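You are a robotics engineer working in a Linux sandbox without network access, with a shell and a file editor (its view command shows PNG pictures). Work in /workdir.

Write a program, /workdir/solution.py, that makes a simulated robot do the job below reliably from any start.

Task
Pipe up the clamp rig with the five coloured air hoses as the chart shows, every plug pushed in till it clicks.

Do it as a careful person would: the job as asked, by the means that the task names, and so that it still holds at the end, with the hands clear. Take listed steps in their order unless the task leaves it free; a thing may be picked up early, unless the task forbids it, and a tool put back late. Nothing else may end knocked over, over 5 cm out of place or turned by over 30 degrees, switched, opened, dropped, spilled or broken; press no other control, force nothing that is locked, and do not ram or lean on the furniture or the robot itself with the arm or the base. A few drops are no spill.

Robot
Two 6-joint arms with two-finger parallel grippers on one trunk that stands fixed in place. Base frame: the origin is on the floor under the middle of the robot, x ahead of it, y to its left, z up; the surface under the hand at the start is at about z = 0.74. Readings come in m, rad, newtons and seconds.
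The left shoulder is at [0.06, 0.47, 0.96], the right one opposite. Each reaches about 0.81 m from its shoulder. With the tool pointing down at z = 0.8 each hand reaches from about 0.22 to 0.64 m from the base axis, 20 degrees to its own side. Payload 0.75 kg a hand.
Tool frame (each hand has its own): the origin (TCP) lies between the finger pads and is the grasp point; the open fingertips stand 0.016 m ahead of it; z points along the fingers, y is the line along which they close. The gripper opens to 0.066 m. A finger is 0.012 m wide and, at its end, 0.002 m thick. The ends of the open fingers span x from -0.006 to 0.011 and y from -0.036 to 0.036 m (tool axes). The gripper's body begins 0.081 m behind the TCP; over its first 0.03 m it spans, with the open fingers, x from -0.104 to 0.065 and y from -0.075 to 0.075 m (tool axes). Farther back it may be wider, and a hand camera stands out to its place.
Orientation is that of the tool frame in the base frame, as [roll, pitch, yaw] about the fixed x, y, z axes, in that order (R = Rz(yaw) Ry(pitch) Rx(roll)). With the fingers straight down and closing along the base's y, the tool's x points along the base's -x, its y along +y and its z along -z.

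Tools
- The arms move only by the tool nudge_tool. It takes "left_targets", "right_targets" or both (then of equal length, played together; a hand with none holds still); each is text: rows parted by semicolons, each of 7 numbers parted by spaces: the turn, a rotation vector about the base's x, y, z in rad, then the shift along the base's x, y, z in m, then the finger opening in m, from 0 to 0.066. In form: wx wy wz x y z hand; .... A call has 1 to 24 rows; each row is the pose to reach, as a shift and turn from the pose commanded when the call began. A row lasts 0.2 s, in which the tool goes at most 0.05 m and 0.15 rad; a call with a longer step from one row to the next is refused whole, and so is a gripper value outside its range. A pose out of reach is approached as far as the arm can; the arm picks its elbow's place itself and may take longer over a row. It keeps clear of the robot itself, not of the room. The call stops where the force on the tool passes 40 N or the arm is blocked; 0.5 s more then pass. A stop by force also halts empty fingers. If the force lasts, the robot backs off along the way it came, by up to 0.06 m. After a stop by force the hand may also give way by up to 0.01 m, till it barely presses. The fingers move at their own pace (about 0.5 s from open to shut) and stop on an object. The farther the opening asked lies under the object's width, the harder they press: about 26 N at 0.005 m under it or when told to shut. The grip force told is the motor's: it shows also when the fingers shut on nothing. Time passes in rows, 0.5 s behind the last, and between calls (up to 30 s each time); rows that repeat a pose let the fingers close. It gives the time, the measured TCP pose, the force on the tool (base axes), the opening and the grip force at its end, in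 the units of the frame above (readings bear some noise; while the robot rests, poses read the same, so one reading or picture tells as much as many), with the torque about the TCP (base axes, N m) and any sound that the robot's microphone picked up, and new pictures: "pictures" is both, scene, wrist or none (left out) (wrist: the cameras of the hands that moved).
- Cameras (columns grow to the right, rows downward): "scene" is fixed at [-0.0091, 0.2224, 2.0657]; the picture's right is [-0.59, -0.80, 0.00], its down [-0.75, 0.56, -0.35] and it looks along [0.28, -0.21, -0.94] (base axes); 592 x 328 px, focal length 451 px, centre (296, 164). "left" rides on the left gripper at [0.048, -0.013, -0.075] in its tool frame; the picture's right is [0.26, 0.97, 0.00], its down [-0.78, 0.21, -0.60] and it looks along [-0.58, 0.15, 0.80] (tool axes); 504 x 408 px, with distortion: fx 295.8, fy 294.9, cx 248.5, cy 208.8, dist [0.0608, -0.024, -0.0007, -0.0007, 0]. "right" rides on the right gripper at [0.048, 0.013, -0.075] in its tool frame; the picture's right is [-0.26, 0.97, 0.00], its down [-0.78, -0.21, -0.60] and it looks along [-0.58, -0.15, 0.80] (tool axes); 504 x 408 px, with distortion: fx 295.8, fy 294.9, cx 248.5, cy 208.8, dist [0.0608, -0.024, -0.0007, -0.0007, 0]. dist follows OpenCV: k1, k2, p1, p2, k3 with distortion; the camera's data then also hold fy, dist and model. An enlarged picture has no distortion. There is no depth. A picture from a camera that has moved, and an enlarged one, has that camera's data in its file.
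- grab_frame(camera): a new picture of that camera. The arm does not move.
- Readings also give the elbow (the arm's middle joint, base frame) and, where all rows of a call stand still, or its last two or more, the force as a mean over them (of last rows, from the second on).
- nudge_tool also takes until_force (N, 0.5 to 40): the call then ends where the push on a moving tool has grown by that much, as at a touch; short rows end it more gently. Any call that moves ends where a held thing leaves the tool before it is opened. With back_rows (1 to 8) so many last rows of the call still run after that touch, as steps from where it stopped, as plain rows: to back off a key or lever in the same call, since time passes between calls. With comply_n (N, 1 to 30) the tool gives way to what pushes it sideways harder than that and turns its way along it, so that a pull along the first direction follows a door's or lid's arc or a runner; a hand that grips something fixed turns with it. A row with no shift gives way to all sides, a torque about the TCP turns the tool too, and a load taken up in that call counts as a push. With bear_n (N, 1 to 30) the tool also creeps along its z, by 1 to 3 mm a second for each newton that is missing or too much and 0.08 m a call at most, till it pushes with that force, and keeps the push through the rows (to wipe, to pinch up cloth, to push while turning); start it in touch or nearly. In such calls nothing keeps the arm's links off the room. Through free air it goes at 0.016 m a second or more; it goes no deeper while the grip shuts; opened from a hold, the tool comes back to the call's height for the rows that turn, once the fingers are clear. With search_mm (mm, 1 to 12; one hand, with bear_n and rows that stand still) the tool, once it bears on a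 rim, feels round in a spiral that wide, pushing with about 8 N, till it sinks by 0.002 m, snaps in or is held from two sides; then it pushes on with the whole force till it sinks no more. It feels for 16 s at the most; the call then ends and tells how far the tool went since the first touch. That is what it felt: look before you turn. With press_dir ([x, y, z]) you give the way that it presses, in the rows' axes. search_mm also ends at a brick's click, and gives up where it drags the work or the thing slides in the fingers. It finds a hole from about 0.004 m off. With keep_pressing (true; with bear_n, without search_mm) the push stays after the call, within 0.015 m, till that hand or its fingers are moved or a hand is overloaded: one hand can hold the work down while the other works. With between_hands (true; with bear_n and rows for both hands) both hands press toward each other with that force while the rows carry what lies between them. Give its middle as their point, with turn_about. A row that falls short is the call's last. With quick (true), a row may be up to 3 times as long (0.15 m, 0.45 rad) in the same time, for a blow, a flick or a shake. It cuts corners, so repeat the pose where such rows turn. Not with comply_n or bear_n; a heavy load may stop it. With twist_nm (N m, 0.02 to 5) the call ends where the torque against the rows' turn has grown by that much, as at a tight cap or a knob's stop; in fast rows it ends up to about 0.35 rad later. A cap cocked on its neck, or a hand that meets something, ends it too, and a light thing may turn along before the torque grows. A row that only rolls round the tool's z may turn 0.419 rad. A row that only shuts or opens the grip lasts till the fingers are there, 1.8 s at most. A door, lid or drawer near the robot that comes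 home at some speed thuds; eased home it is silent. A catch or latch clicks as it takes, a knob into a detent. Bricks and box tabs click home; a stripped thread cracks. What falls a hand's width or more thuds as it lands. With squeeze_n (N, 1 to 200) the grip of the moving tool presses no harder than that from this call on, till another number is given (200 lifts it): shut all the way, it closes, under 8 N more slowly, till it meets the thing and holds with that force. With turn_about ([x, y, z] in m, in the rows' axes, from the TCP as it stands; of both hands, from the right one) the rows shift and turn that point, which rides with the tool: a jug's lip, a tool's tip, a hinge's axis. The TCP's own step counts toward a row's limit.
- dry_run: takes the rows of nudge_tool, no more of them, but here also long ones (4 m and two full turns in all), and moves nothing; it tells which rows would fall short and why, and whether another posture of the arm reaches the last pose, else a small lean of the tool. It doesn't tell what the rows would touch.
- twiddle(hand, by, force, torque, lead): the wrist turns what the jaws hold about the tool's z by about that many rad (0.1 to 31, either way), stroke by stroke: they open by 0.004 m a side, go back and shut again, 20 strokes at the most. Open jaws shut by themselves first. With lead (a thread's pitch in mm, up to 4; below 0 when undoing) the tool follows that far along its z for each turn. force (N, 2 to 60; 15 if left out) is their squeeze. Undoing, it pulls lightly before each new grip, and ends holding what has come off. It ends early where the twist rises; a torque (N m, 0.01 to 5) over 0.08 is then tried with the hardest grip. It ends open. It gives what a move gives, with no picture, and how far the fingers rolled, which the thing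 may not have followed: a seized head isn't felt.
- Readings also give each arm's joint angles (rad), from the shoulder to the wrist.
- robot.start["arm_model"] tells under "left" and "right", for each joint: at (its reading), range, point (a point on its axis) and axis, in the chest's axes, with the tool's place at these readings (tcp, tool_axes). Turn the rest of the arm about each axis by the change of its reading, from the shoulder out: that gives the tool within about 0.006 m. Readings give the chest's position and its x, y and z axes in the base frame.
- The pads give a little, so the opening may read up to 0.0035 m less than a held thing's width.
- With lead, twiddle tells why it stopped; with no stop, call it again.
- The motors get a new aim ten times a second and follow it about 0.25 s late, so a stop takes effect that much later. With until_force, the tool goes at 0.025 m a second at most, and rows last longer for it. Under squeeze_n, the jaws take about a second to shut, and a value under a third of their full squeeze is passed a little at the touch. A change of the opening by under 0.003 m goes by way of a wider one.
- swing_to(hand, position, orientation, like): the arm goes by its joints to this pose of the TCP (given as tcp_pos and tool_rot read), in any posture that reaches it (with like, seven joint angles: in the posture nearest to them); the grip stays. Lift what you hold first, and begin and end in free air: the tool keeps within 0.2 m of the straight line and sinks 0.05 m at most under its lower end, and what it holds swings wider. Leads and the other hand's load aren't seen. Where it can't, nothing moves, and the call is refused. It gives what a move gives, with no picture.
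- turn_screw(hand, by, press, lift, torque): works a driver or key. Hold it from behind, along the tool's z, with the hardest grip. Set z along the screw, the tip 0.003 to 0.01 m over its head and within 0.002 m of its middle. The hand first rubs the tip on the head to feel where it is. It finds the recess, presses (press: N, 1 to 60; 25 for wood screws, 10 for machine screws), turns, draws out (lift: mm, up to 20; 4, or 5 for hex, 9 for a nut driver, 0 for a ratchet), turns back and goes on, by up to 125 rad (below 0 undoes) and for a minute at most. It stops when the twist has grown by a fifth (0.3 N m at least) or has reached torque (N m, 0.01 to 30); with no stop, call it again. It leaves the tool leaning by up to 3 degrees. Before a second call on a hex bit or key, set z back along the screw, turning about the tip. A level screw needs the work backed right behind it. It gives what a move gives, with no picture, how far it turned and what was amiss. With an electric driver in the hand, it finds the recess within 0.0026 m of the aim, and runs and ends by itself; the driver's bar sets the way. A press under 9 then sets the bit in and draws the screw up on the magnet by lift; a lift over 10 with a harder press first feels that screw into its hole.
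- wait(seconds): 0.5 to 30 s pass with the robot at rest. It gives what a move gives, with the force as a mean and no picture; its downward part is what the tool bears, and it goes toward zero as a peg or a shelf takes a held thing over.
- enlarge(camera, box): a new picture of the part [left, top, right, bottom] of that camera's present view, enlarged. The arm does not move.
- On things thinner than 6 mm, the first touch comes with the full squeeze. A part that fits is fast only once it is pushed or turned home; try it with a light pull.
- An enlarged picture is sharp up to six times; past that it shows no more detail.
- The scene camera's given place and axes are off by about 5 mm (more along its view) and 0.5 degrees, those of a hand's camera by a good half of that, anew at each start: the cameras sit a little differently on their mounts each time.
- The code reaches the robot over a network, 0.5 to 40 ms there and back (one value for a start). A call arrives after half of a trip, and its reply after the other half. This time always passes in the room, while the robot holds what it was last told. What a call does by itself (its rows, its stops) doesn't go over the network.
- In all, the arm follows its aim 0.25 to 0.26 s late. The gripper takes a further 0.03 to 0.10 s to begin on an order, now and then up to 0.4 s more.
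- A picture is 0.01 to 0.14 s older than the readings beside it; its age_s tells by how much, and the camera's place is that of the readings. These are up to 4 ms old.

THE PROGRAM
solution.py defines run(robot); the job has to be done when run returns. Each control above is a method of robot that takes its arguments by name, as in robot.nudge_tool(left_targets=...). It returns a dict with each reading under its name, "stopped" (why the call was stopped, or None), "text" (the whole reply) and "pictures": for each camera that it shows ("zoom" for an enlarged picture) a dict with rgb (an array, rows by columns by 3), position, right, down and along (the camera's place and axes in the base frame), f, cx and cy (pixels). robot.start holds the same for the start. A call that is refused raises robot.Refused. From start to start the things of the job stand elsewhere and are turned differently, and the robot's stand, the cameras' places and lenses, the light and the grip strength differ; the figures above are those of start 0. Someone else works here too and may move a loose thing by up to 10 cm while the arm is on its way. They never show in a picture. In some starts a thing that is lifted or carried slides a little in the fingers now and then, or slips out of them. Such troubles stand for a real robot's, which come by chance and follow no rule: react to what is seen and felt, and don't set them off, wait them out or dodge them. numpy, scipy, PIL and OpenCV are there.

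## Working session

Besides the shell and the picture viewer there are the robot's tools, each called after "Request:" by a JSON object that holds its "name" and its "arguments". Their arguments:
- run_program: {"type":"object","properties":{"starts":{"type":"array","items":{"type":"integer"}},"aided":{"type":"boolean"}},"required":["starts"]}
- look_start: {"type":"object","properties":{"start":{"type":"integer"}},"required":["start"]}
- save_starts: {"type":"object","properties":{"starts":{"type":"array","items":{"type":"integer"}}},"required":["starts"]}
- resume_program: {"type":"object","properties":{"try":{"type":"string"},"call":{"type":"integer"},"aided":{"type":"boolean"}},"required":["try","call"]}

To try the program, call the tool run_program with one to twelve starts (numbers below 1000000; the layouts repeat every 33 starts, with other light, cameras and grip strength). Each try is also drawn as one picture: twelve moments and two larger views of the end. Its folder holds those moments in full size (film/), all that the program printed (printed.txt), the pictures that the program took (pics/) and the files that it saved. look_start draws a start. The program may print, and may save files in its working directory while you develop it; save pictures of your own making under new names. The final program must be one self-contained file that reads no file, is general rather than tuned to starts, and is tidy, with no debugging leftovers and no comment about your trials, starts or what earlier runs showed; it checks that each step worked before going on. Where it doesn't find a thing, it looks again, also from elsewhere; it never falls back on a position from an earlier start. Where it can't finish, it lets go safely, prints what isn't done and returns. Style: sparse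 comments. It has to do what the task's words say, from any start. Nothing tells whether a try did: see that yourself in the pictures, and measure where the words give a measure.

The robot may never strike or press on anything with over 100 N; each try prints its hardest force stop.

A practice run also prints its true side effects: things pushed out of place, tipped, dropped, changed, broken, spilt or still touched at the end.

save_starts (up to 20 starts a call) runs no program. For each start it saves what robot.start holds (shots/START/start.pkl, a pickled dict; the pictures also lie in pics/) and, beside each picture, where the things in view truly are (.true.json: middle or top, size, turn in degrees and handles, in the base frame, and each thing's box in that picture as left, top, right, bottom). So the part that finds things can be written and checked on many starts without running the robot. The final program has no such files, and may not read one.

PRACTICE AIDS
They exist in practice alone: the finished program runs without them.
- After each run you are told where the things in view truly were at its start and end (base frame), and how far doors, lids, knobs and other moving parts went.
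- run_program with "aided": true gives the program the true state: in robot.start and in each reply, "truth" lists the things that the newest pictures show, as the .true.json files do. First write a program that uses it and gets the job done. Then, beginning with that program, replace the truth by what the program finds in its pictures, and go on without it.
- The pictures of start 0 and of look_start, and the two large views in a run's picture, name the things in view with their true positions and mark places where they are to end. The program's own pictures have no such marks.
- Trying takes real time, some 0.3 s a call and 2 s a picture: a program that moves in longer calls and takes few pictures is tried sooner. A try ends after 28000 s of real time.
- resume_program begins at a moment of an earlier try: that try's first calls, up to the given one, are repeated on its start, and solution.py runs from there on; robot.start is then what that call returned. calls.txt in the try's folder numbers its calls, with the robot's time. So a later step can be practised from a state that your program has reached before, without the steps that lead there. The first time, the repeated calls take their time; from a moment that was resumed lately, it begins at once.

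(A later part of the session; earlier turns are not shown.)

Request:
{"name": "run_program", "arguments": {"starts": [488,455,356,125,158,485,452,122,462,464,472], "aided": true}}

```text
start 488: the program ran to its end; ended at 602 s after 318 calls; force stops 0; side effects: none; picture: runs/056_start488/film.png
truly, at the start (base frame, m): red air hose middle [0.392, -0.213, 0.752]; red hose plug middle [0.293, -0.24, 0.748], turned 174.0 degrees; red hose plug middle [0.279, -0.201, 0.747], turned -157.0 degrees; blue air hose middle [0.522, 0.282, 0.744]; blue hose plug middle [0.411, 0.265, 0.747], turned 177.0 degrees; blue hose plug middle [0.413, 0.307, 0.747], turned 179.0 degrees; yellow air hose middle [0.42, -0.453, 0.744]; yellow hose plug middle [0.309, -0.442, 0.747], turned 164.0 degrees; yellow hose plug middle [0.32, -0.402, 0.747], turned 165.0 degrees; green air hose middle [0.365, 0.146, 0.744]; green hose plug middle [0.272, 0.095, 0.748], turned 160.0 degrees; green hose plug middle [0.287, 0.134, 0.747], turned 154.0 degrees; white air hose middle [0.285, -0.162, 0.749]; white hose plug middle [0.267, -0.053, 0.747], turned 81.0 degrees; white hose plug middle [0.309, -0.054, 0.748], turned 86.0 degrees; hose chart middle [0.688, 0.041, 0.873], turned -79.0 degrees
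truly, at the end (base frame, m): red air hose middle [0.45, 0.002, 0.874]; red hose plug middle [0.518, 0.011, 0.8], turned 93.0 degrees; red hose plug middle [0.369, 0.03, 0.767], turned 33.0 degrees; blue air hose middle [0.522, 0.282, 0.744]; blue hose plug middle [0.411, 0.265, 0.747], turned 177.0 degrees; blue hose plug middle [0.413, 0.307, 0.747], turned 179.0 degrees; yellow air hose middle [0.42, -0.453, 0.744]; yellow hose plug middle [0.309, -0.442, 0.747], turned 164.0 degrees; yellow hose plug middle [0.32, -0.402, 0.747], turned 165.0 degrees; green air hose middle [0.365, 0.146, 0.744]; green hose plug middle [0.272, 0.095, 0.748], turned 160.0 degrees; green hose plug middle [0.287, 0.134, 0.747], turned 154.0 degrees; white air hose middle [0.43, -0.008, 0.798]; white hose plug middle [0.535, -0.045, 0.8], turned -118.0 degrees; white hose plug middle [0.539, -0.009, 0.799], turned 78.0 degrees

start 455: the program ran to its end; ended at 264 s after 178 calls; force stops 0; side effects: none; picture: runs/056_start455/film.png
truly, at the start (base frame, m): red air hose middle [0.392, -0.213, 0.752]; red hose plug middle [0.293, -0.24, 0.748], turned 174.0 degrees; red hose plug middle [0.279, -0.201, 0.747], turned -157.0 degrees; blue air hose middle [0.522, 0.282, 0.744]; blue hose plug middle [0.411, 0.265, 0.747], turned 177.0 degrees; blue hose plug middle [0.413, 0.307, 0.747], turned 179.0 degrees; yellow air hose middle [0.42, -0.453, 0.744]; yellow hose plug middle [0.309, -0.442, 0.747], turned 164.0 degrees; yellow hose plug middle [0.32, -0.402, 0.747], turned 165.0 degrees; green air hose middle [0.365, 0.146, 0.744]; green hose plug middle [0.272, 0.095, 0.748], turned 160.0 degrees; green hose plug middle [0.287, 0.134, 0.747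], turned 154.0 degrees; white air hose middle [0.285, -0.162, 0.749]; white hose plug middle [0.267, -0.053, 0.747], turned 81.0 degrees; white hose plug middle [0.309, -0.054, 0.748], turned 86.0 degrees; hose chart middle [0.688, 0.041, 0.873], turned -79.0 degrees
truly, at the end (base frame, m): red air hose middle [0.542, 0.059, 0.906]; red hose plug middle [0.518, 0.095, 0.81], turned 89.0 degrees; red hose plug middle [0.518, 0.012, 0.801], turned 67.0 degrees; blue air hose middle [0.522, 0.282, 0.744]; blue hose plug middle [0.411, 0.265, 0.747], turned 177.0 degrees; blue hose plug middle [0.413, 0.307, 0.747], turned 179.0 degrees; yellow air hose middle [0.42, -0.453, 0.744]; yellow hose plug middle [0.309, -0.442, 0.747], turned 164.0 degrees; yellow hose plug middle [0.32, -0.402, 0.747], turned 165.0 degrees; white air hose middle [0.414, 0.08, 0.776]; white hose plug middle [0.517, 0.062, 0.768], turned 66.0 degrees; white hose plug middle [0.514, 0.047, 0.761], turned 73.0 degrees

start 356: the program ran to its end; ended at 233 s after 153 calls; force stops 0; side effects: none; picture: runs/056_start356/film.png
truly, at the start (base frame, m): red air hose middle [0.392, -0.213, 0.752]; red hose plug middle [0.293, -0.24, 0.748], turned 174.0 degrees; red hose plug middle [0.279, -0.201, 0.747], turned -157.0 degrees; blue air hose middle [0.522, 0.282, 0.744]; blue hose plug middle [0.411, 0.265, 0.747], turned 177.0 degrees; blue hose plug middle [0.413, 0.307, 0.747], turned 179.0 degrees; yellow air hose middle [0.42, -0.453, 0.744]; yellow hose plug middle [0.309, -0.442, 0.747], turned 164.0 degrees; yellow hose plug middle [0.32, -0.402, 0.747], turned 165.0 degrees; green air hose middle [0.365, 0.146, 0.744]; green hose plug middle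 [0.272, 0.095, 0.748], turned 160.0 degrees; green hose plug middle [0.287, 0.134, 0.747], turned 154.0 degrees; white air hose middle [0.285, -0.162, 0.749]; white hose plug middle [0.267, -0.053, 0.747], turned 81.0 degrees; white hose plug middle [0.309, -0.054, 0.748], turned 86.0 degrees; hose chart middle [0.688, 0.041, 0.873], turned -79.0 degrees
truly, at the end (base frame, m): red air hose middle [0.54, 0.067, 0.907]; red hose plug middle [0.517, 0.095, 0.811], turned 127.0 degrees; red hose plug middle [0.518, 0.011, 0.8], turned -168.0 degrees; blue air hose middle [0.522, 0.282, 0.744]; blue hose plug middle [0.411, 0.265, 0.747], turned 177.0 degrees; blue hose plug middle [0.413, 0.307, 0.747], turned 179.0 degrees; yellow air hose middle [0.42, -0.453, 0.744]; yellow hose plug middle [0.309, -0.442, 0.747], turned 164.0 degrees; yellow hose plug middle [0.32, -0.402, 0.747], turned 165.0 degrees; green air hose middle [0.365, 0.146, 0.744]; green hose plug middle [0.272, 0.095, 0.748], turned 160.0 degrees; green hose plug middle [0.287, 0.134, 0.747], turned 154.0 degrees; white air hose middle [0.327, -0.027, 0.75]; white hose plug middle [0.291, -0.134, 0.748], turned -28.0 degrees; white hose plug middle [0.251, -0.107, 0.748], turned -35.0 degrees

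start 125: the program ran to its end; ended at 264 s after 182 calls; force stops 0; side effects: none; picture: runs/056_start125/film.png
truly, at the start (base frame, m): red air hose middle [0.392, -0.213, 0.752]; red hose plug middle [0.293, -0.24, 0.748], turned 174.0 degrees; red hose plug middle [0.279, -0.201, 0.747], turned -157.0 degrees; blue air hose middle [0.522, 0.282, 0.744]; blue hose plug middle [0.411, 0.265, 0.747], turned 177.0 degrees; blue hose plug middle [0.413, 0.307, 0.747], turned 179.0 degrees; yellow air hose middle [0.42, -0.453, 0.744]; yellow hose plug middle [0.309, -0.442, 0.747], turned 164.0 degrees; yellow hose plug middle [0.32, -0.402, 0.747], turned 165.0 degrees; green air hose middle [0.365, 0.146, 0.744]; green hose plug middle [0.272, 0.095, 0.748], turned 160.0 degrees; green hose plug middle [0.287, 0.134, 0.747], turned 154.0 degrees; white air hose middle [0.285, -0.162, 0.749]; white hose plug middle [0.267, -0.053, 0.747], turned 81.0 degrees; white hose plug middle [0.309, -0.054, 0.748], turned 86.0 degrees; hose chart middle [0.688, 0.041, 0.873], turned -79.0 degrees
truly, at the end (base frame, m): red air hose middle [0.536, 0.068, 0.908]; red hose plug middle [0.517, 0.095, 0.811], turned 140.0 degrees; red hose plug middle [0.518, 0.011, 0.801], turned -113.0 degrees; blue air hose middle [0.522, 0.282, 0.744]; blue hose plug middle [0.411, 0.265, 0.747], turned 177.0 degrees; blue hose plug middle [0.413, 0.307, 0.747], turned 179.0 degrees; yellow air hose middle [0.42, -0.453, 0.744]; yellow hose plug middle [0.309, -0.442, 0.747], turned 164.0 degrees; yellow hose plug middle [0.32, -0.402, 0.747], turned 165.0 degrees; green air hose middle [0.365, 0.146, 0.744]; green hose plug middle [0.272, 0.095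, 0.748], turned 160.0 degrees; green hose plug middle [0.287, 0.134, 0.747], turned 154.0 degrees; white air hose middle [0.244, -0.193, 0.744]; white hose plug middle [0.29, -0.092, 0.748], turned -148.0 degrees; white hose plug middle [0.319, -0.111, 0.748], turned 123.0 degrees

start 158: the program ran to its end; ended at 242 s after 156 calls; force stops 0; side effects: ar white hose is still touched; picture: runs/056_start158/film.png
truly, at the start (base frame, m): red air hose middle [0.392, -0.213, 0.752]; red hose plug middle [0.293, -0.24, 0.748], turned 174.0 degrees; red hose plug middle [0.279, -0.2, 0.747], turned -157.0 degrees; blue air hose middle [0.522, 0.283, 0.744]; blue hose plug middle [0.411, 0.265, 0.747], turned 177.0 degrees; blue hose plug middle [0.413, 0.307, 0.747], turned 179.0 degrees; yellow air hose middle [0.42, -0.453, 0.744]; yellow hose plug middle [0.309, -0.442, 0.747], turned 164.0 degrees; yellow hose plug middle [0.32, -0.402, 0.747], turned 165.0 degrees; green air hose middle [0.365, 0.147, 0.744]; green hose plug middle [0.272, 0.095, 0.748], turned 160.0 degrees; green hose plug middle [0.287, 0.134, 0.747], turned 154.0 degrees; white air hose middle [0.285, -0.162, 0.749]; white hose plug middle [0.267, -0.053, 0.747], turned 81.0 degrees; white hose plug middle [0.309, -0.054, 0.748], turned 86.0 degrees; hose chart middle [0.688, 0.042, 0.873], turned -79.0 degrees
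truly, at the end (base frame, m): red air hose middle [0.533, 0.064, 0.91]; red hose plug middle [0.517, 0.096, 0.81], turned 89.0 degrees; blue air hose middle [0.522, 0.283, 0.744]; yellow air hose middle [0.42, -0.453, 0.744]; yellow hose plug middle [0.309, -0.442, 0.747], turned 164.0 degrees; yellow hose plug middle [0.32, -0.402, 0.747], turned 165.0 degrees; green air hose middle [0.365, 0.147, 0.744]; green hose plug middle [0.272, 0.095, 0.748], turned 160.0 degrees; green hose plug middle [0.287, 0.134, 0.747], turned 154.0 degrees; white air hose middle [0.2, -0.095, 0.815]; white hose plug middle [0.263, -0.158, 0.753], turned -1.0 degrees; white hose plug middle [0.282, -0.131, 0.752], turned -3.0 degrees

start 485: the program ran to its end; ended at 296 s after 176 calls; force stops 0; side effects: none; picture: runs/056_start485/film.png
truly, at the start (base frame, m): red air hose middle [0.43, -0.159, 0.785]; red hose plug middle [0.37, -0.237, 0.748], turned 38.0 degrees; red hose plug middle [0.345, -0.203, 0.748], turned -140.0 degrees; blue air hose middle [0.516, 0.388, 0.744]; blue hose plug middle [0.418, 0.336, 0.747], turned -141.0 degrees; yellow air hose middle [0.518, -0.344, 0.744]; yellow hose plug middle [0.439, -0.424, 0.747], turned -145.0 degrees; yellow hose plug middle [0.415, -0.389, 0.747], turned -144.0 degrees; green air hose middle [0.495, 0.265, 0.744]; green hose plug middle [0.411, 0.191, 0.747], turned -151.0 degrees; green hose plug middle [0.39, 0.228, 0.747], turned -149.0 degrees; white air hose middle [0.367, -0.011, 0.744]; white hose plug middle [0.32, 0.091, 0.747], turned 103.0 degrees; white hose plug middle [0.361, 0.101, 0.747], turned 105.0 degrees
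truly, at the end (base frame, m): red air hose middle [0.547, 0.041, 0.909]; red hose plug middle [0.567, 0.095, 0.81], turned 178.0 degrees; blue air hose middle [0.516, 0.388, 0.744]; yellow air hose middle [0.518, -0.344, 0.744]; yellow hose plug middle [0.439, -0.424, 0.747], turned -145.0 degrees; yellow hose plug middle [0.415, -0.389, 0.747], turned -144.0 degrees; green air hose middle [0.495, 0.265, 0.744]; green hose plug middle [0.39, 0.228, 0.747], turned -149.0 degrees; white air hose middle [0.367, -0.011, 0.744]; white hose plug middle [0.32, 0.091, 0.747], turned 103.0 degrees; white hose plug middle [0.361, 0.101, 0.747], turned 105.0 degrees

start 452: the program ran to its end; ended at 261 s after 169 calls; force stops 0; side effects: none; picture: runs/056_start452/film.png
truly, at the start (base frame, m): red air hose middle [0.43, -0.159, 0.785]; red hose plug middle [0.37, -0.237, 0.748], turned 38.0 degrees; red hose plug middle [0.345, -0.203, 0.748], turned -140.0 degrees; blue air hose middle [0.516, 0.388, 0.744]; blue hose plug middle [0.444, 0.303, 0.747], turned -142.0 degrees; blue hose plug middle [0.418, 0.336, 0.747], turned -141.0 degrees; yellow air hose middle [0.518, -0.344, 0.744]; yellow hose plug middle [0.439, -0.424, 0.747], turned -145.0 degrees; yellow hose plug middle [0.415, -0.389, 0.747], turned -144.0 degrees; green air hose middle [0.495, 0.265, 0.744]; green hose plug middle [0.411, 0.191, 0.747], turned -151.0 degrees; green hose plug middle [0.39, 0.228, 0.747], turned -149.0 degrees; white air hose middle [0.367, -0.011, 0.744]; white hose plug middle [0.32, 0.091, 0.747], turned 103.0 degrees; white hose plug middle [0.361, 0.101, 0.747], turned 105.0 degrees
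truly, at the end (base frame, m): red air hose middle [0.6, 0.028, 0.897]; red hose plug middle [0.568, 0.095, 0.811], turned 93.0 degrees; red hose plug middle [0.568, 0.011, 0.8], turned 164.0 degrees; blue air hose middle [0.516, 0.388, 0.744]; blue hose plug middle [0.444, 0.303, 0.747], turned -142.0 degrees; blue hose plug middle [0.418, 0.336, 0.747], turned -141.0 degrees; yellow air hose middle [0.518, -0.344, 0.744]; yellow hose plug middle [0.439, -0.424, 0.747], turned -145.0 degrees; yellow hose plug middle [0.415, -0.389, 0.747], turned -144.0 degrees; green air hose middle [0.495, 0.265, 0.744]; green hose plug middle [0.411, 0.191, 0.747], turned -151.0 degrees; green hose plug middle [0.39, 0.228, 0.747], turned -149.0 degrees; white air hose middle [0.367, -0.011, 0.744]; white hose plug middle [0.32, 0.091, 0.747], turned 103.0 degrees; white hose plug middle [0.361, 0.101, 0.747], turned 105.0 degrees

start 122: the program ran to its end; ended at 333 s after 205 calls; force stops 0; side effects: none; picture: runs/056_start122/film.png
truly, at the start (base frame, m): red air hose middle [0.43, -0.159, 0.785]; red hose plug middle [0.37, -0.237, 0.748], turned 38.0 degrees; red hose plug middle [0.345, -0.203, 0.748], turned -140.0 degrees; blue air hose middle [0.516, 0.388, 0.744]; blue hose plug middle [0.444, 0.303, 0.747], turned -142.0 degrees; blue hose plug middle [0.418, 0.336, 0.747], turned -141.0 degrees; yellow air hose middle [0.518, -0.344, 0.744]; yellow hose plug middle [0.439, -0.424, 0.747], turned -145.0 degrees; yellow hose plug middle [0.415, -0.389, 0.747], turned -144.0 degrees; green air hose middle [0.495, 0.265, 0.744]; green hose plug middle [0.411, 0.191, 0.747], turned -151.0 degrees; green hose plug middle [0.39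, 0.228, 0.747], turned -149.0 degrees; white air hose middle [0.367, -0.011, 0.744]; white hose plug middle [0.32, 0.091, 0.747], turned 103.0 degrees; white hose plug middle [0.361, 0.101, 0.747], turned 105.0 degrees
truly, at the end (base frame, m): red air hose middle [0.589, 0.098, 0.866]; red hose plug middle [0.568, 0.012, 0.801], turned -158.0 degrees; red hose plug middle [0.568, 0.094, 0.81], turned -125.0 degrees; blue air hose middle [0.516, 0.388, 0.744]; blue hose plug middle [0.444, 0.303, 0.747], turned -142.0 degrees; blue hose plug middle [0.418, 0.336, 0.747], turned -141.0 degrees; yellow air hose middle [0.518, -0.344, 0.744]; yellow hose plug middle [0.439, -0.424, 0.747], turned -145.0 degrees; yellow hose plug middle [0.415, -0.389, 0.747], turned -144.0 degrees; green air hose middle [0.495, 0.265, 0.744]; green hose plug middle [0.411, 0.191, 0.747], turned -151.0 degrees; green hose plug middle [0.39, 0.228, 0.747], turned -149.0 degrees; white air hose middle [0.367, -0.011, 0.744]; white hose plug middle [0.32, 0.091, 0.747], turned 103.0 degrees; white hose plug middle [0.361, 0.101, 0.747], turned 105.0 degrees

start 462: the program ran to its end; ended at 228 s after 154 calls; force stops 0; side effects: none; picture: runs/056_start462/film.png
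truly, at the start (base frame, m): red air hose middle [0.536, -0.268, 0.744]; red hose plug middle [0.44, -0.326, 0.748], turned -154.0 degrees; red hose plug middle [0.425, -0.287, 0.747], turned -158.0 degrees; blue air hose middle [0.496, 0.279, 0.744]; blue hose plug middle [0.389, 0.312, 0.747], turned 151.0 degrees; blue hose plug middle [0.409, 0.349, 0.747], turned 153.0 degrees; yellow air hose middle [0.399, -0.344, 0.744]; yellow hose plug middle [0.295, -0.336, 0.747], turned -180.0 degrees; yellow hose plug middle [0.296, -0.294, 0.748], turned 178.0 degrees; green air hose middle [0.418, 0.157, 0.744]; green hose plug middle [0.305, 0.174, 0.747], turned 146.0 degrees; green hose plug middle [0.329, 0.209, 0.747], turned 144.0 degrees; white air hose middle [0.271, -0.177, 0.744]; white hose plug middle [0.25, -0.067, 0.747], turned 89.0 degrees; white hose plug middle [0.292, -0.067, 0.747], turned 91.0 degrees
truly, at the end (base frame, m): red air hose middle [0.515, 0.042, 0.914]; red hose plug middle [0.518, 0.011, 0.8], turned 24.0 degrees; red hose plug middle [0.518, 0.095, 0.811], turned -98.0 degrees; blue air hose middle [0.496, 0.279, 0.744]; blue hose plug middle [0.389, 0.312, 0.747], turned 151.0 degrees; blue hose plug middle [0.409, 0.349, 0.747], turned 153.0 degrees; yellow air hose middle [0.399, -0.344, 0.744]; yellow hose plug middle [0.295, -0.336, 0.747], turned 180.0 degrees; yellow hose plug middle [0.296, -0.294, 0.748], turned 178.0 degrees; green air hose middle [0.418, 0.157, 0.744]; green hose plug middle [0.305, 0.174, 0.747], turned 146.0 degrees; green hose plug middle [0.329, 0.209, 0.747], turned 144.0 degrees; white air hose middle [0.271, -0.177, 0.744]; white hose plug middle [0.25, -0.067, 0.747], turned 89.0 degrees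; white hose plug middle [0.292, -0.067, 0.747], turned 91.0 degrees

start 464: the program ran to its end; ended at 433 s after 234 calls; force stops 0; side effects: ar red hose is still touched; picture: runs/056_start464/film.png
truly, at the start (base frame, m): red air hose middle [0.404, -0.198, 0.784]; red hose plug middle [0.341, -0.266, 0.748], turned 147.0 degrees; red hose plug middle [0.316, -0.233, 0.748], turned 147.0 degrees; blue air hose middle [0.421, 0.245, 0.744]; blue hose plug middle [0.32, 0.292, 0.747], turned 144.0 degrees; blue hose plug middle [0.344, 0.326, 0.747], turned 144.0 degrees; yellow air hose middle [0.526, -0.375, 0.744]; yellow hose plug middle [0.439, -0.446, 0.747], turned -152.0 degrees; yellow hose plug middle [0.419, -0.409, 0.747], turned -151.0 degrees; green air hose middle [0.417, 0.131, 0.753]; green hose plug middle [0.308, 0.113, 0.748], turned -13.0 degrees; green hose plug middle [0.315, 0.155, 0.747], turned 172.0 degrees; white air hose middle [0.267, -0.142, 0.744]; white hose plug middle [0.263, -0.03, 0.747], turned 81.0 degrees; white hose plug middle [0.304, -0.037, 0.747], turned 81.0 degrees; hose chart middle [0.687, -0.024, 0.873], turned -87.0 degrees
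truly, at the end (base frame, m): red air hose middle [0.297, 0.358, 1.115]; red hose plug middle [0.251, 0.361, 1.016], turned -96.0 degrees; red hose plug middle [0.325, 0.378, 1.008], turned -92.0 degrees; blue air hose middle [0.421, 0.245, 0.744]; blue hose plug middle [0.32, 0.292, 0.747], turned 144.0 degrees; blue hose plug middle [0.344, 0.326, 0.747], turned 144.0 degrees; yellow air hose middle [0.526, -0.375, 0.744]; yellow hose plug middle [0.439, -0.446, 0.747], turned -152.0 degrees; yellow hose plug middle [0.419, -0.409, 0.747], turned -151.0 degrees; green air hose middle [0.421, 0.147, 0.752]; green hose plug middle [0.311, 0.146, 0.748], turned -18.0 degrees; green hose plug middle [0.32, 0.175, 0.747], turned 154.0 degrees; white air hose middle [0.267, -0.141, 0.744]; white hose plug middle [0.264, -0.029, 0.747], turned 81.0 degrees; white hose plug middle [0.304, -0.037, 0.747], turned 82.0 degrees

start 472: the program ran to its end; ended at 384 s after 200 calls; force stops 0; side effects: ar red hose b is still touched; ar red hose a is still touched; picture: runs/056_start472/film.png
truly, at the start (base frame, m): red air hose middle [0.354, -0.262, 0.745]; red hose plug middle [0.323, -0.231, 0.748], turned 33.0 degrees; red hose plug middle [0.301, -0.198, 0.748], turned -143.0 degrees; blue air hose middle [0.404, 0.253, 0.751]; blue hose plug middle [0.331, 0.335, 0.748], turned -58.0 degrees; blue hose plug middle [0.347, 0.347, 0.747], turned 134.0 degrees; yellow air hose middle [0.534, -0.408, 0.744]; yellow hose plug middle [0.433, -0.458, 0.747], turned -165.0 degrees; yellow hose plug middle [0.422, -0.417, 0.747], turned -164.0 degrees; green air hose middle [0.376, 0.249, 0.746]; green hose plug middle [0.301, 0.168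, 0.748], turned 131.0 degrees; green hose plug middle [0.283, 0.189, 0.748], turned 145.0 degrees; white air hose middle [0.281, -0.169, 0.744]; white hose plug middle [0.269, -0.085, 0.747], turned 79.0 degrees; white hose plug middle [0.31, -0.094, 0.747], turned 83.0 degrees; hose chart middle [0.751, -0.164, 0.873], turned -87.0 degrees
truly, at the end (base frame, m): red air hose middle [0.27, 0.082, 1.031]; red hose plug middle [0.26, 0.08, 0.913], turned 40.0 degrees; red hose plug middle [0.231, 0.144, 1.126], turned -41.0 degrees; blue air hose middle [0.404, 0.253, 0.751]; yellow air hose middle [0.534, -0.408, 0.744]; yellow hose plug middle [0.433, -0.458, 0.747], turned -165.0 degrees; yellow hose plug middle [0.422, -0.417, 0.747], turned -164.0 degrees; green air hose middle [0.376, 0.249, 0.746]; white air hose middle [0.281, -0.169, 0.744]; white hose plug middle [0.269, -0.085, 0.747], turned 79.0 degrees; white hose plug middle [0.31, -0.094, 0.747], turned 85.0 degrees
```

```bash
cd /workdir; for d in runs/056_*; do echo == $d; grep -E " take |SLID|SLANT|PRINT|share|DONE|FAILED|ENOUGH|Error|PUT|pass_on|close_in|reply nudge_tool stopped" $d/log.txt | cut -c1-130; done
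```

```text
== runs/056_start122
[50]  take right side [ 0.07 -0.17  0.98] 63.0
[58]   close_in [-0.1  0.1  0.8] [ 1.  1.  1.  0. -1. -0.]
[59]  SLIDE [ 384.8 -232.6  757.1] [-0. -1.  0.]
[62]  SLID [ 384.6 -352.7  778.1] [10.2, 2.7, -4.0]
[81]  take left side [-0.88  0.46 -0.08] 50.0
[88]   close_in [ 0.2 -0.5  0.2] [-1.  1. -1. -0. -1. -1.]
[91]  share [('right', 'P', np.float64(-132.0)), ('left', 'S', np.float64(118.3))]
[91] PRINT red hose: the plug in the right hand has no free way to its port
[95]  PUT right tcp [ 267.1  -30.2 1140.3] [([0.203, 0.019, 0.875], 18), ([0.183, -0.028, 0.991], 25)]
[112]  take right side [-0.32 -0.95 -0.02] 50.0
[119]   close_in [ 0.  -0.1 -0.1] [-0.  1. -1.  1.  1. -1.]
[122]  share [('right', 'P', np.float64(-122.0)), ('left', 'S', np.float64(168.3))]
[148]  share [('left', 'S', np.float64(168.3))]
[178] PRINT red hose: the plug in the left hand didn't click into port S
[183]  PUT left tcp [500.5 104.6 868.7] [([0.568, 0.012, 0.801], 3), ([0.568, 0.094, 0.814], 3)]
[183]  take left side [-0.47  0.88  0.  ] 50.0
[192]   close_in [ 0.1 -0.8  0.8] [ 1.  1. -1. -1. -1.  1.]
[204] DONE red
== runs/056_start125
[50]  take right side [-0.05 -0.02  1.  ] 63.0
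[58]   close_in [1.  1.8 0.4] [ 1.  1.  1.  1. -1. -0.]
[59]  SLIDE [ 290.8 -194.4  755.3] [-0. -1.  0.]
[62]  SLID [ 292.2 -314.2  776.9] [6.3, 4.4, -5.5]
[72]  take left side [-0.    0.99 -0.17] 50.0
[79]   close_in [0.6 0.5 0.1] [ 1.  1. -1. -1.  0.  1.]
[82] PRINT red hose: the plug in the right hand can't be brought to its port
[87]  PUT right tcp [ 245.8 -148.2 1190.5] [([0.314, -0.057, 0.951], 11), ([0.291, -0.076, 0.876], 21)]
[96]  take right side [-0.44 -0.81  0.39] 50.0
[104]   close_in [-1.6 -1.7 -0. ] [ 0.  1. -1. -1. -0.  1.]
[107]  share [('right', 'P', np.float64(-158.5)), ('left', 'S', np.float64(165.5))]
[129]  share [('left', 'S', np.float64(165.5))]
[158] PRINT red hose: the plug in the left hand didn't click into port S
[163]  PUT left tcp [449.1 113.3 880.7] [([0.517, 0.096, 0.813], 3), ([0.518, 0.011, 0.801], 1)]
[163]  take left side [-0.43  0.9   0.  ] 50.0
[171]   close_in [ 0.  -0.4 -0.5] [ 1.  1. -1.  1. -1.  0.]
[181] DONE red
== runs/056_start158
[50]  take right side [-0.07 -0.02  1.  ] 63.0
[57]   close_in [ 0.8 -0.3  0.3] [ 1.  1.  1.  1. -1. -0.]
[58]  SLIDE [ 291.8 -196.3  755.8] [-0. -1.  0.]
[61]  SLID [ 291.4 -316.5  778.6] [6.2, 4.5, -6.2]
[71]  take left side [-0.    0.99 -0.16] 50.0
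[78]   close_in [ 0.8 -0.7  0.2] [ 1.  1. -1. -1.  0.  1.]
[81] PRINT red hose: the plug in the right hand can't be brought to its port
[86]  PUT right tcp [ 242.4 -148.  1186.9] [([0.306, -0.054, 0.956], 10), ([0.275, -0.066, 0.883], 20)]
[95]  take right side [-0.41 -0.87  0.28] 50.0
[102]   close_in [-0.5  0.1  0.7] [ 1.  1. -1. -0. -1.  1.]
[105]  share [('right', 'P', np.float64(-108.6)), ('left', 'S', np.float64(115.6))]
[130]  share [('left', 'S', np.float64(115.6))]
[155] DONE red
== runs/056_start356
[50]  take right side [-0.05 -0.02  1.  ] 63.0
[52]   SLANT changed 63.0 72.2
[57]   close_in [ 0.5 -0.4  0.1] [ 1.  1.  1.  1. -1. -0.]
[58]  SLIDE [ 291.9 -195.1  760.8] [-0. -1.  0.]
[61]  SLID [ 293.3 -314.6  782.9] [7.2, 4.3, -5.9]
[71]  take left side [-0.    0.99 -0.13] 50.0
[73]   SLANT changed 50.0 52.9
[78]   close_in [-1.2 -0.5 -1.7] [ 1.  1. -1. -1.  1.  1.]
[81]  share [('right', 'P', np.float64(-128.6)), ('left', 'S', np.float64(120.4))]
[81] PRINT red hose: the plug in the right hand has no free way to its port
[86]  PUT right tcp [ 243.4 -148.4 1190.9] [([0.315, -0.055, 0.95], 10), ([0.283, -0.065, 0.872], 21)]
[94]  take right side [-0.46 -0.88  0.07] 50.0
[101]   close_in [ 0.2  0.1 -0.4] [ 1.  1. -1.  0. -1.  1.]
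[104]  share [('right', 'P', np.float64(-158.6)), ('left', 'S', np.float64(155.4))]
[126]  share [('left', 'S', np.float64(155.4))]
[152] DONE red
== runs/056_start452
[50]  take right side [-0.09 -0.06  0.99] 63.0
[58]   close_in [0.4 2.  0.3] [ 0.  1.  1.  1. -1.  0.]
[59] PRINT red hose: the plug in the right hand is not held
[66]  PUT right tcp [ 339.8 -227.9  844.6] [([0.25, -0.265, 0.497], 22), ([0.346, -0.204, 0.748], 90)]
[91]  take right side [ 0.18 -0.07  0.98] 50.0
[99]   close_in [-0.4 -0.3 -0.5] [ 1.  1. -1.  1.  1. -1.]
[111]  take left side [-0.32  0.94 -0.13] 50.0
[118]   close_in [ 0.5 -0.3  0.4] [ 1.  1. -1. -1. -1.  1.]
[121]  share [('right', 'P', np.float64(-157.1)), ('left', 'S', np.float64(123.4))]
[141]  share [('left', 'S', np.float64(123.4))]
[168] DONE red
== runs/056_start455
[50]  take right side [-0.1  -0.03  0.99] 63.0
[58]   close_in [1.4 0.2 0.9] [ 0.  1.  1.  1. -1. -0.]
[59]  SLIDE [ 291.5 -196.3  755.3] [-0. -1.  0.]
[62]  SLID [ 293.2 -316.9  777.4] [6.6, 4.6, -6.5]
[72]  take left side [-0.    0.99 -0.16] 50.0
[79]   close_in [-0.2  0.5 -0.5] [ 1.  1. -1. -1.  0.  1.]
[82]  share [('left', 'S', np.float64(115.5)), ('right', 'P', np.float64(-143.2))]
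[110] == ('pass_on', ['red']) t 171.7 cpu 19
[117]  PUT right tcp [291.2  44.9 820.7] [([0.518, 0.095, 0.81], 2), ([0.473, 0.091, 0.772], 16)]
[136]  take left side [-0.98  0.18 -0.03] 44.0
[143]   close_in [-1.9 -4.3 -9.4] [-1.  1. -1. -1. -1.  1.]
[149]   close_in [-0.7 -1.2 -2.7] [-1.  1. -1. -1. -1.  1.]
[153]  share [('left', 'P', np.float64(149.8))]
[177] DONE red
== runs/056_start462
[50]  take right side [-0.12 -0.05  0.99] 56.0
[57]   close_in [ 0.2 -0.4 -1.1] [-0. -0.  1.  0. -1. -0.]
[68]  take left side [-0.49  0.85  0.22] 50.0
[75]   close_in [0.7 0.8 0.4] [ 0.  1. -1. -0. -1.  0.]
[78] PRINT red hose: the plug in the right hand can't be brought to its port
[82]  PUT right tcp [ 241.7 -152.5 1151.3] [([0.219, -0.081, 0.87], 4), ([0.252, 0.006, 0.969], 16)]
[90]  take right side [-0.49 -0.86  0.12] 50.0
[97]   close_in [-0.5  0.3  0.3] [ 1.  1. -1. -0. -1.  0.]
[100]  share [('right', 'P', np.float64(-153.2)), ('left', 'S', np.float64(111.9))]
[127]  share [('left', 'S', np.float64(111.9))]
[153] DONE red
== runs/056_start464
[50]  take right side [-0.17  0.09  0.98] 56.0
[52]   SLANT changed 56.0 61.7
[58]   close_in [ 0.   2.3 -0.6] [-0.  1.  1.  0. -1.  0.]
[59]  SLIDE [ 348.7 -253.6  757.4] [-0.02 -1.    0.  ]
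[62]  SLID [ 347.1 -373.3  780.6] [7.5, 4.7, -4.1]
[72]  take left side [-0.42  0.9  -0.1 ] 50.0
[79]   close_in [-0.3  0.1 -0.5] [-1.  1. -1.  1. -1. -1.]
[82] PRINT red hose: the plug in the right hand can't be brought to its port
[87]  PUT right tcp [ 245.6 -148.5 1191.7] [([0.225, 0.052, 0.831], 20), ([0.324, -0.003, 0.925], 32)]
[135] PRINT red hose: the plug in the left hand hangs its hose so that the far plug can't be gripped
[141]  PUT left tcp [367.7 161.5 829.4] [([0.435, 0.149, 0.774], 16), ([0.413, 0.166, 0.758], 34)]
[188] PRINT red hose: no loose red plug was found that can be gripped
[233] PRINT red hose: no loose red plug was found that can be gripped
[233] ENOUGH
== runs/056_start472
[48]  take right side [ 0.04 -0.18  0.98] 56.0
[50]   SLANT changed 56.0 61.7
[56]   close_in [-0.6  0.5 -2.3] [ 1.  1.  1.  0. -1. -0.]
[57]  SLIDE [ 343.7 -218.5  758.3] [ 0.01 -1.    0.  ]
[60]  SLID [ 343.4 -340.1  778.6] [7.0, 3.2, -5.7]
[94]  take left side [-0.63  0.6   0.5 ] 50.0
[96] PRINT red hose: the red plug is no longer where it was
[121]  take left side [-0.58  0.75  0.33] 50.0
[129]   close_in [ 0.  -0.2  1. ] [ 1.  1. -1. -1. -0.  1.]
[132] PRINT red hose: the plug in the right hand can't be brought to its port
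[137]  PUT right tcp [ 251.8 -278.2 1223.4] [([0.178, -0.175, 0.738], 106), ([0.147, -0.105, 0.924], 75)]
[150]  take right side [-0.73 -0.59  0.34] 56.0
[158]   close_in [-0.3 -3.3  0.6] [-1. -0. -0. -1. -1.  1.]
[166]   close_in [-0.8 -1.1  0.4] [-1.  1. -1. -1. -1. -0.]
[167] PRINT red hose: the plug in the right hand is not held
[172]  PUT right tcp [158.   91.2 925.1] [([0.245, 0.096, 0.924], 100), ([0.229, 0.157, 1.139], 57)]
[184]  take right side [-0.7  -0.52  0.49] 56.0
[192]   close_in [ 1.4 -8.8 -0.7] [-1.  0. -0. -1. -1.  0.]
[198]   close_in [-1.6  1.3  1.9] [-1.  1. -1. -1. -1.  1.]
[199] PRINT red hose: the plug in the right hand is not held
[199] ENOUGH
== runs/056_start485
[50]  take right side [ 0.09 -0.15  0.98] 63.0
[57]   close_in [-0.5  0.8  0. ] [ 1.  1.  1.  0. -1. -0.]
[58]  SLIDE [ 386.2 -231.3  757.6] [-0.01 -1.    0.  ]
[61]  SLID [ 384.9 -351.6  778.9] [9.4, 4.7, -4.4]
[80]  take left side [-0.9   0.44 -0.08] 50.0
[87]   close_in [-2.8  0.1 -1.8] [-1.  1. -1. -1. -1.  0.]
[93]   close_in [-1.  -0.1 -0.7] [-1.  1. -1. -0. -1. -1.]
[96]  share [('left', 'P', np.float64(157.7)), ('right', 'S', np.float64(-143.2))]
[96] PRINT red hose: the plug in the right hand has no free way to its port
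[100]  PUT right tcp [ 269.7  -31.2 1137.4] [([0.208, 0.034, 0.907], 23), ([0.185, -0.036, 0.995], 28)]
[116]  take right side [ 0.   -0.94 -0.35] 50.0
[123]   close_in [ 0.5 -0.  -0.6] [ 1.  1. -1. -1. -1.  1.]
[126]  share [('right', 'P', np.float64(-117.1)), ('left', 'S', np.float64(118.3))]
[151]  share [('left', 'S', np.float64(118.3))]
[175] DONE red
== runs/056_start488
[50]  take right side [-0.11 -0.04  0.99] 63.0
[58]   close_in [1.  1.2 0.6] [ 1.  1.  1.  1. -1.  0.]
[59]  SLIDE [ 289.3 -195.5  758.3] [-0. -1.  0.]
[62]  SLID [ 292.1 -315.5  781.2] [6.4, 5.1, -5.5]
[72]  take left side [-0.    0.99 -0.14] 50.0
[74]   SLANT changed 50.0 55.7
[79]   close_in [-0.3  0.3  0.1] [ 1.  1. -1.  0. -0. -0.]
[82]  share [('left', 'P', np.float64(119.7)), ('right', 'S', np.float64(-143.2))]
[112] == ('pass_on', ['red']) t 172.4 cpu 20
[119]  PUT right tcp [285.4 -40.6 822.1] [([0.518, 0.011, 0.8], 2), ([0.369, 0.03, 0.767], 51)]
[128]  take left side [-0.91  0.19  0.37] 63.0
[130] PRINT red hose: the red plug is no longer where it was
[195] PRINT red hose: no loose red plug was found that can be gripped
[256] PRINT red hose: no loose red plug was found that can be gripped
[317] PRINT red hose: no loose red plug was found that can be gripped
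[317] ENOUGH
```

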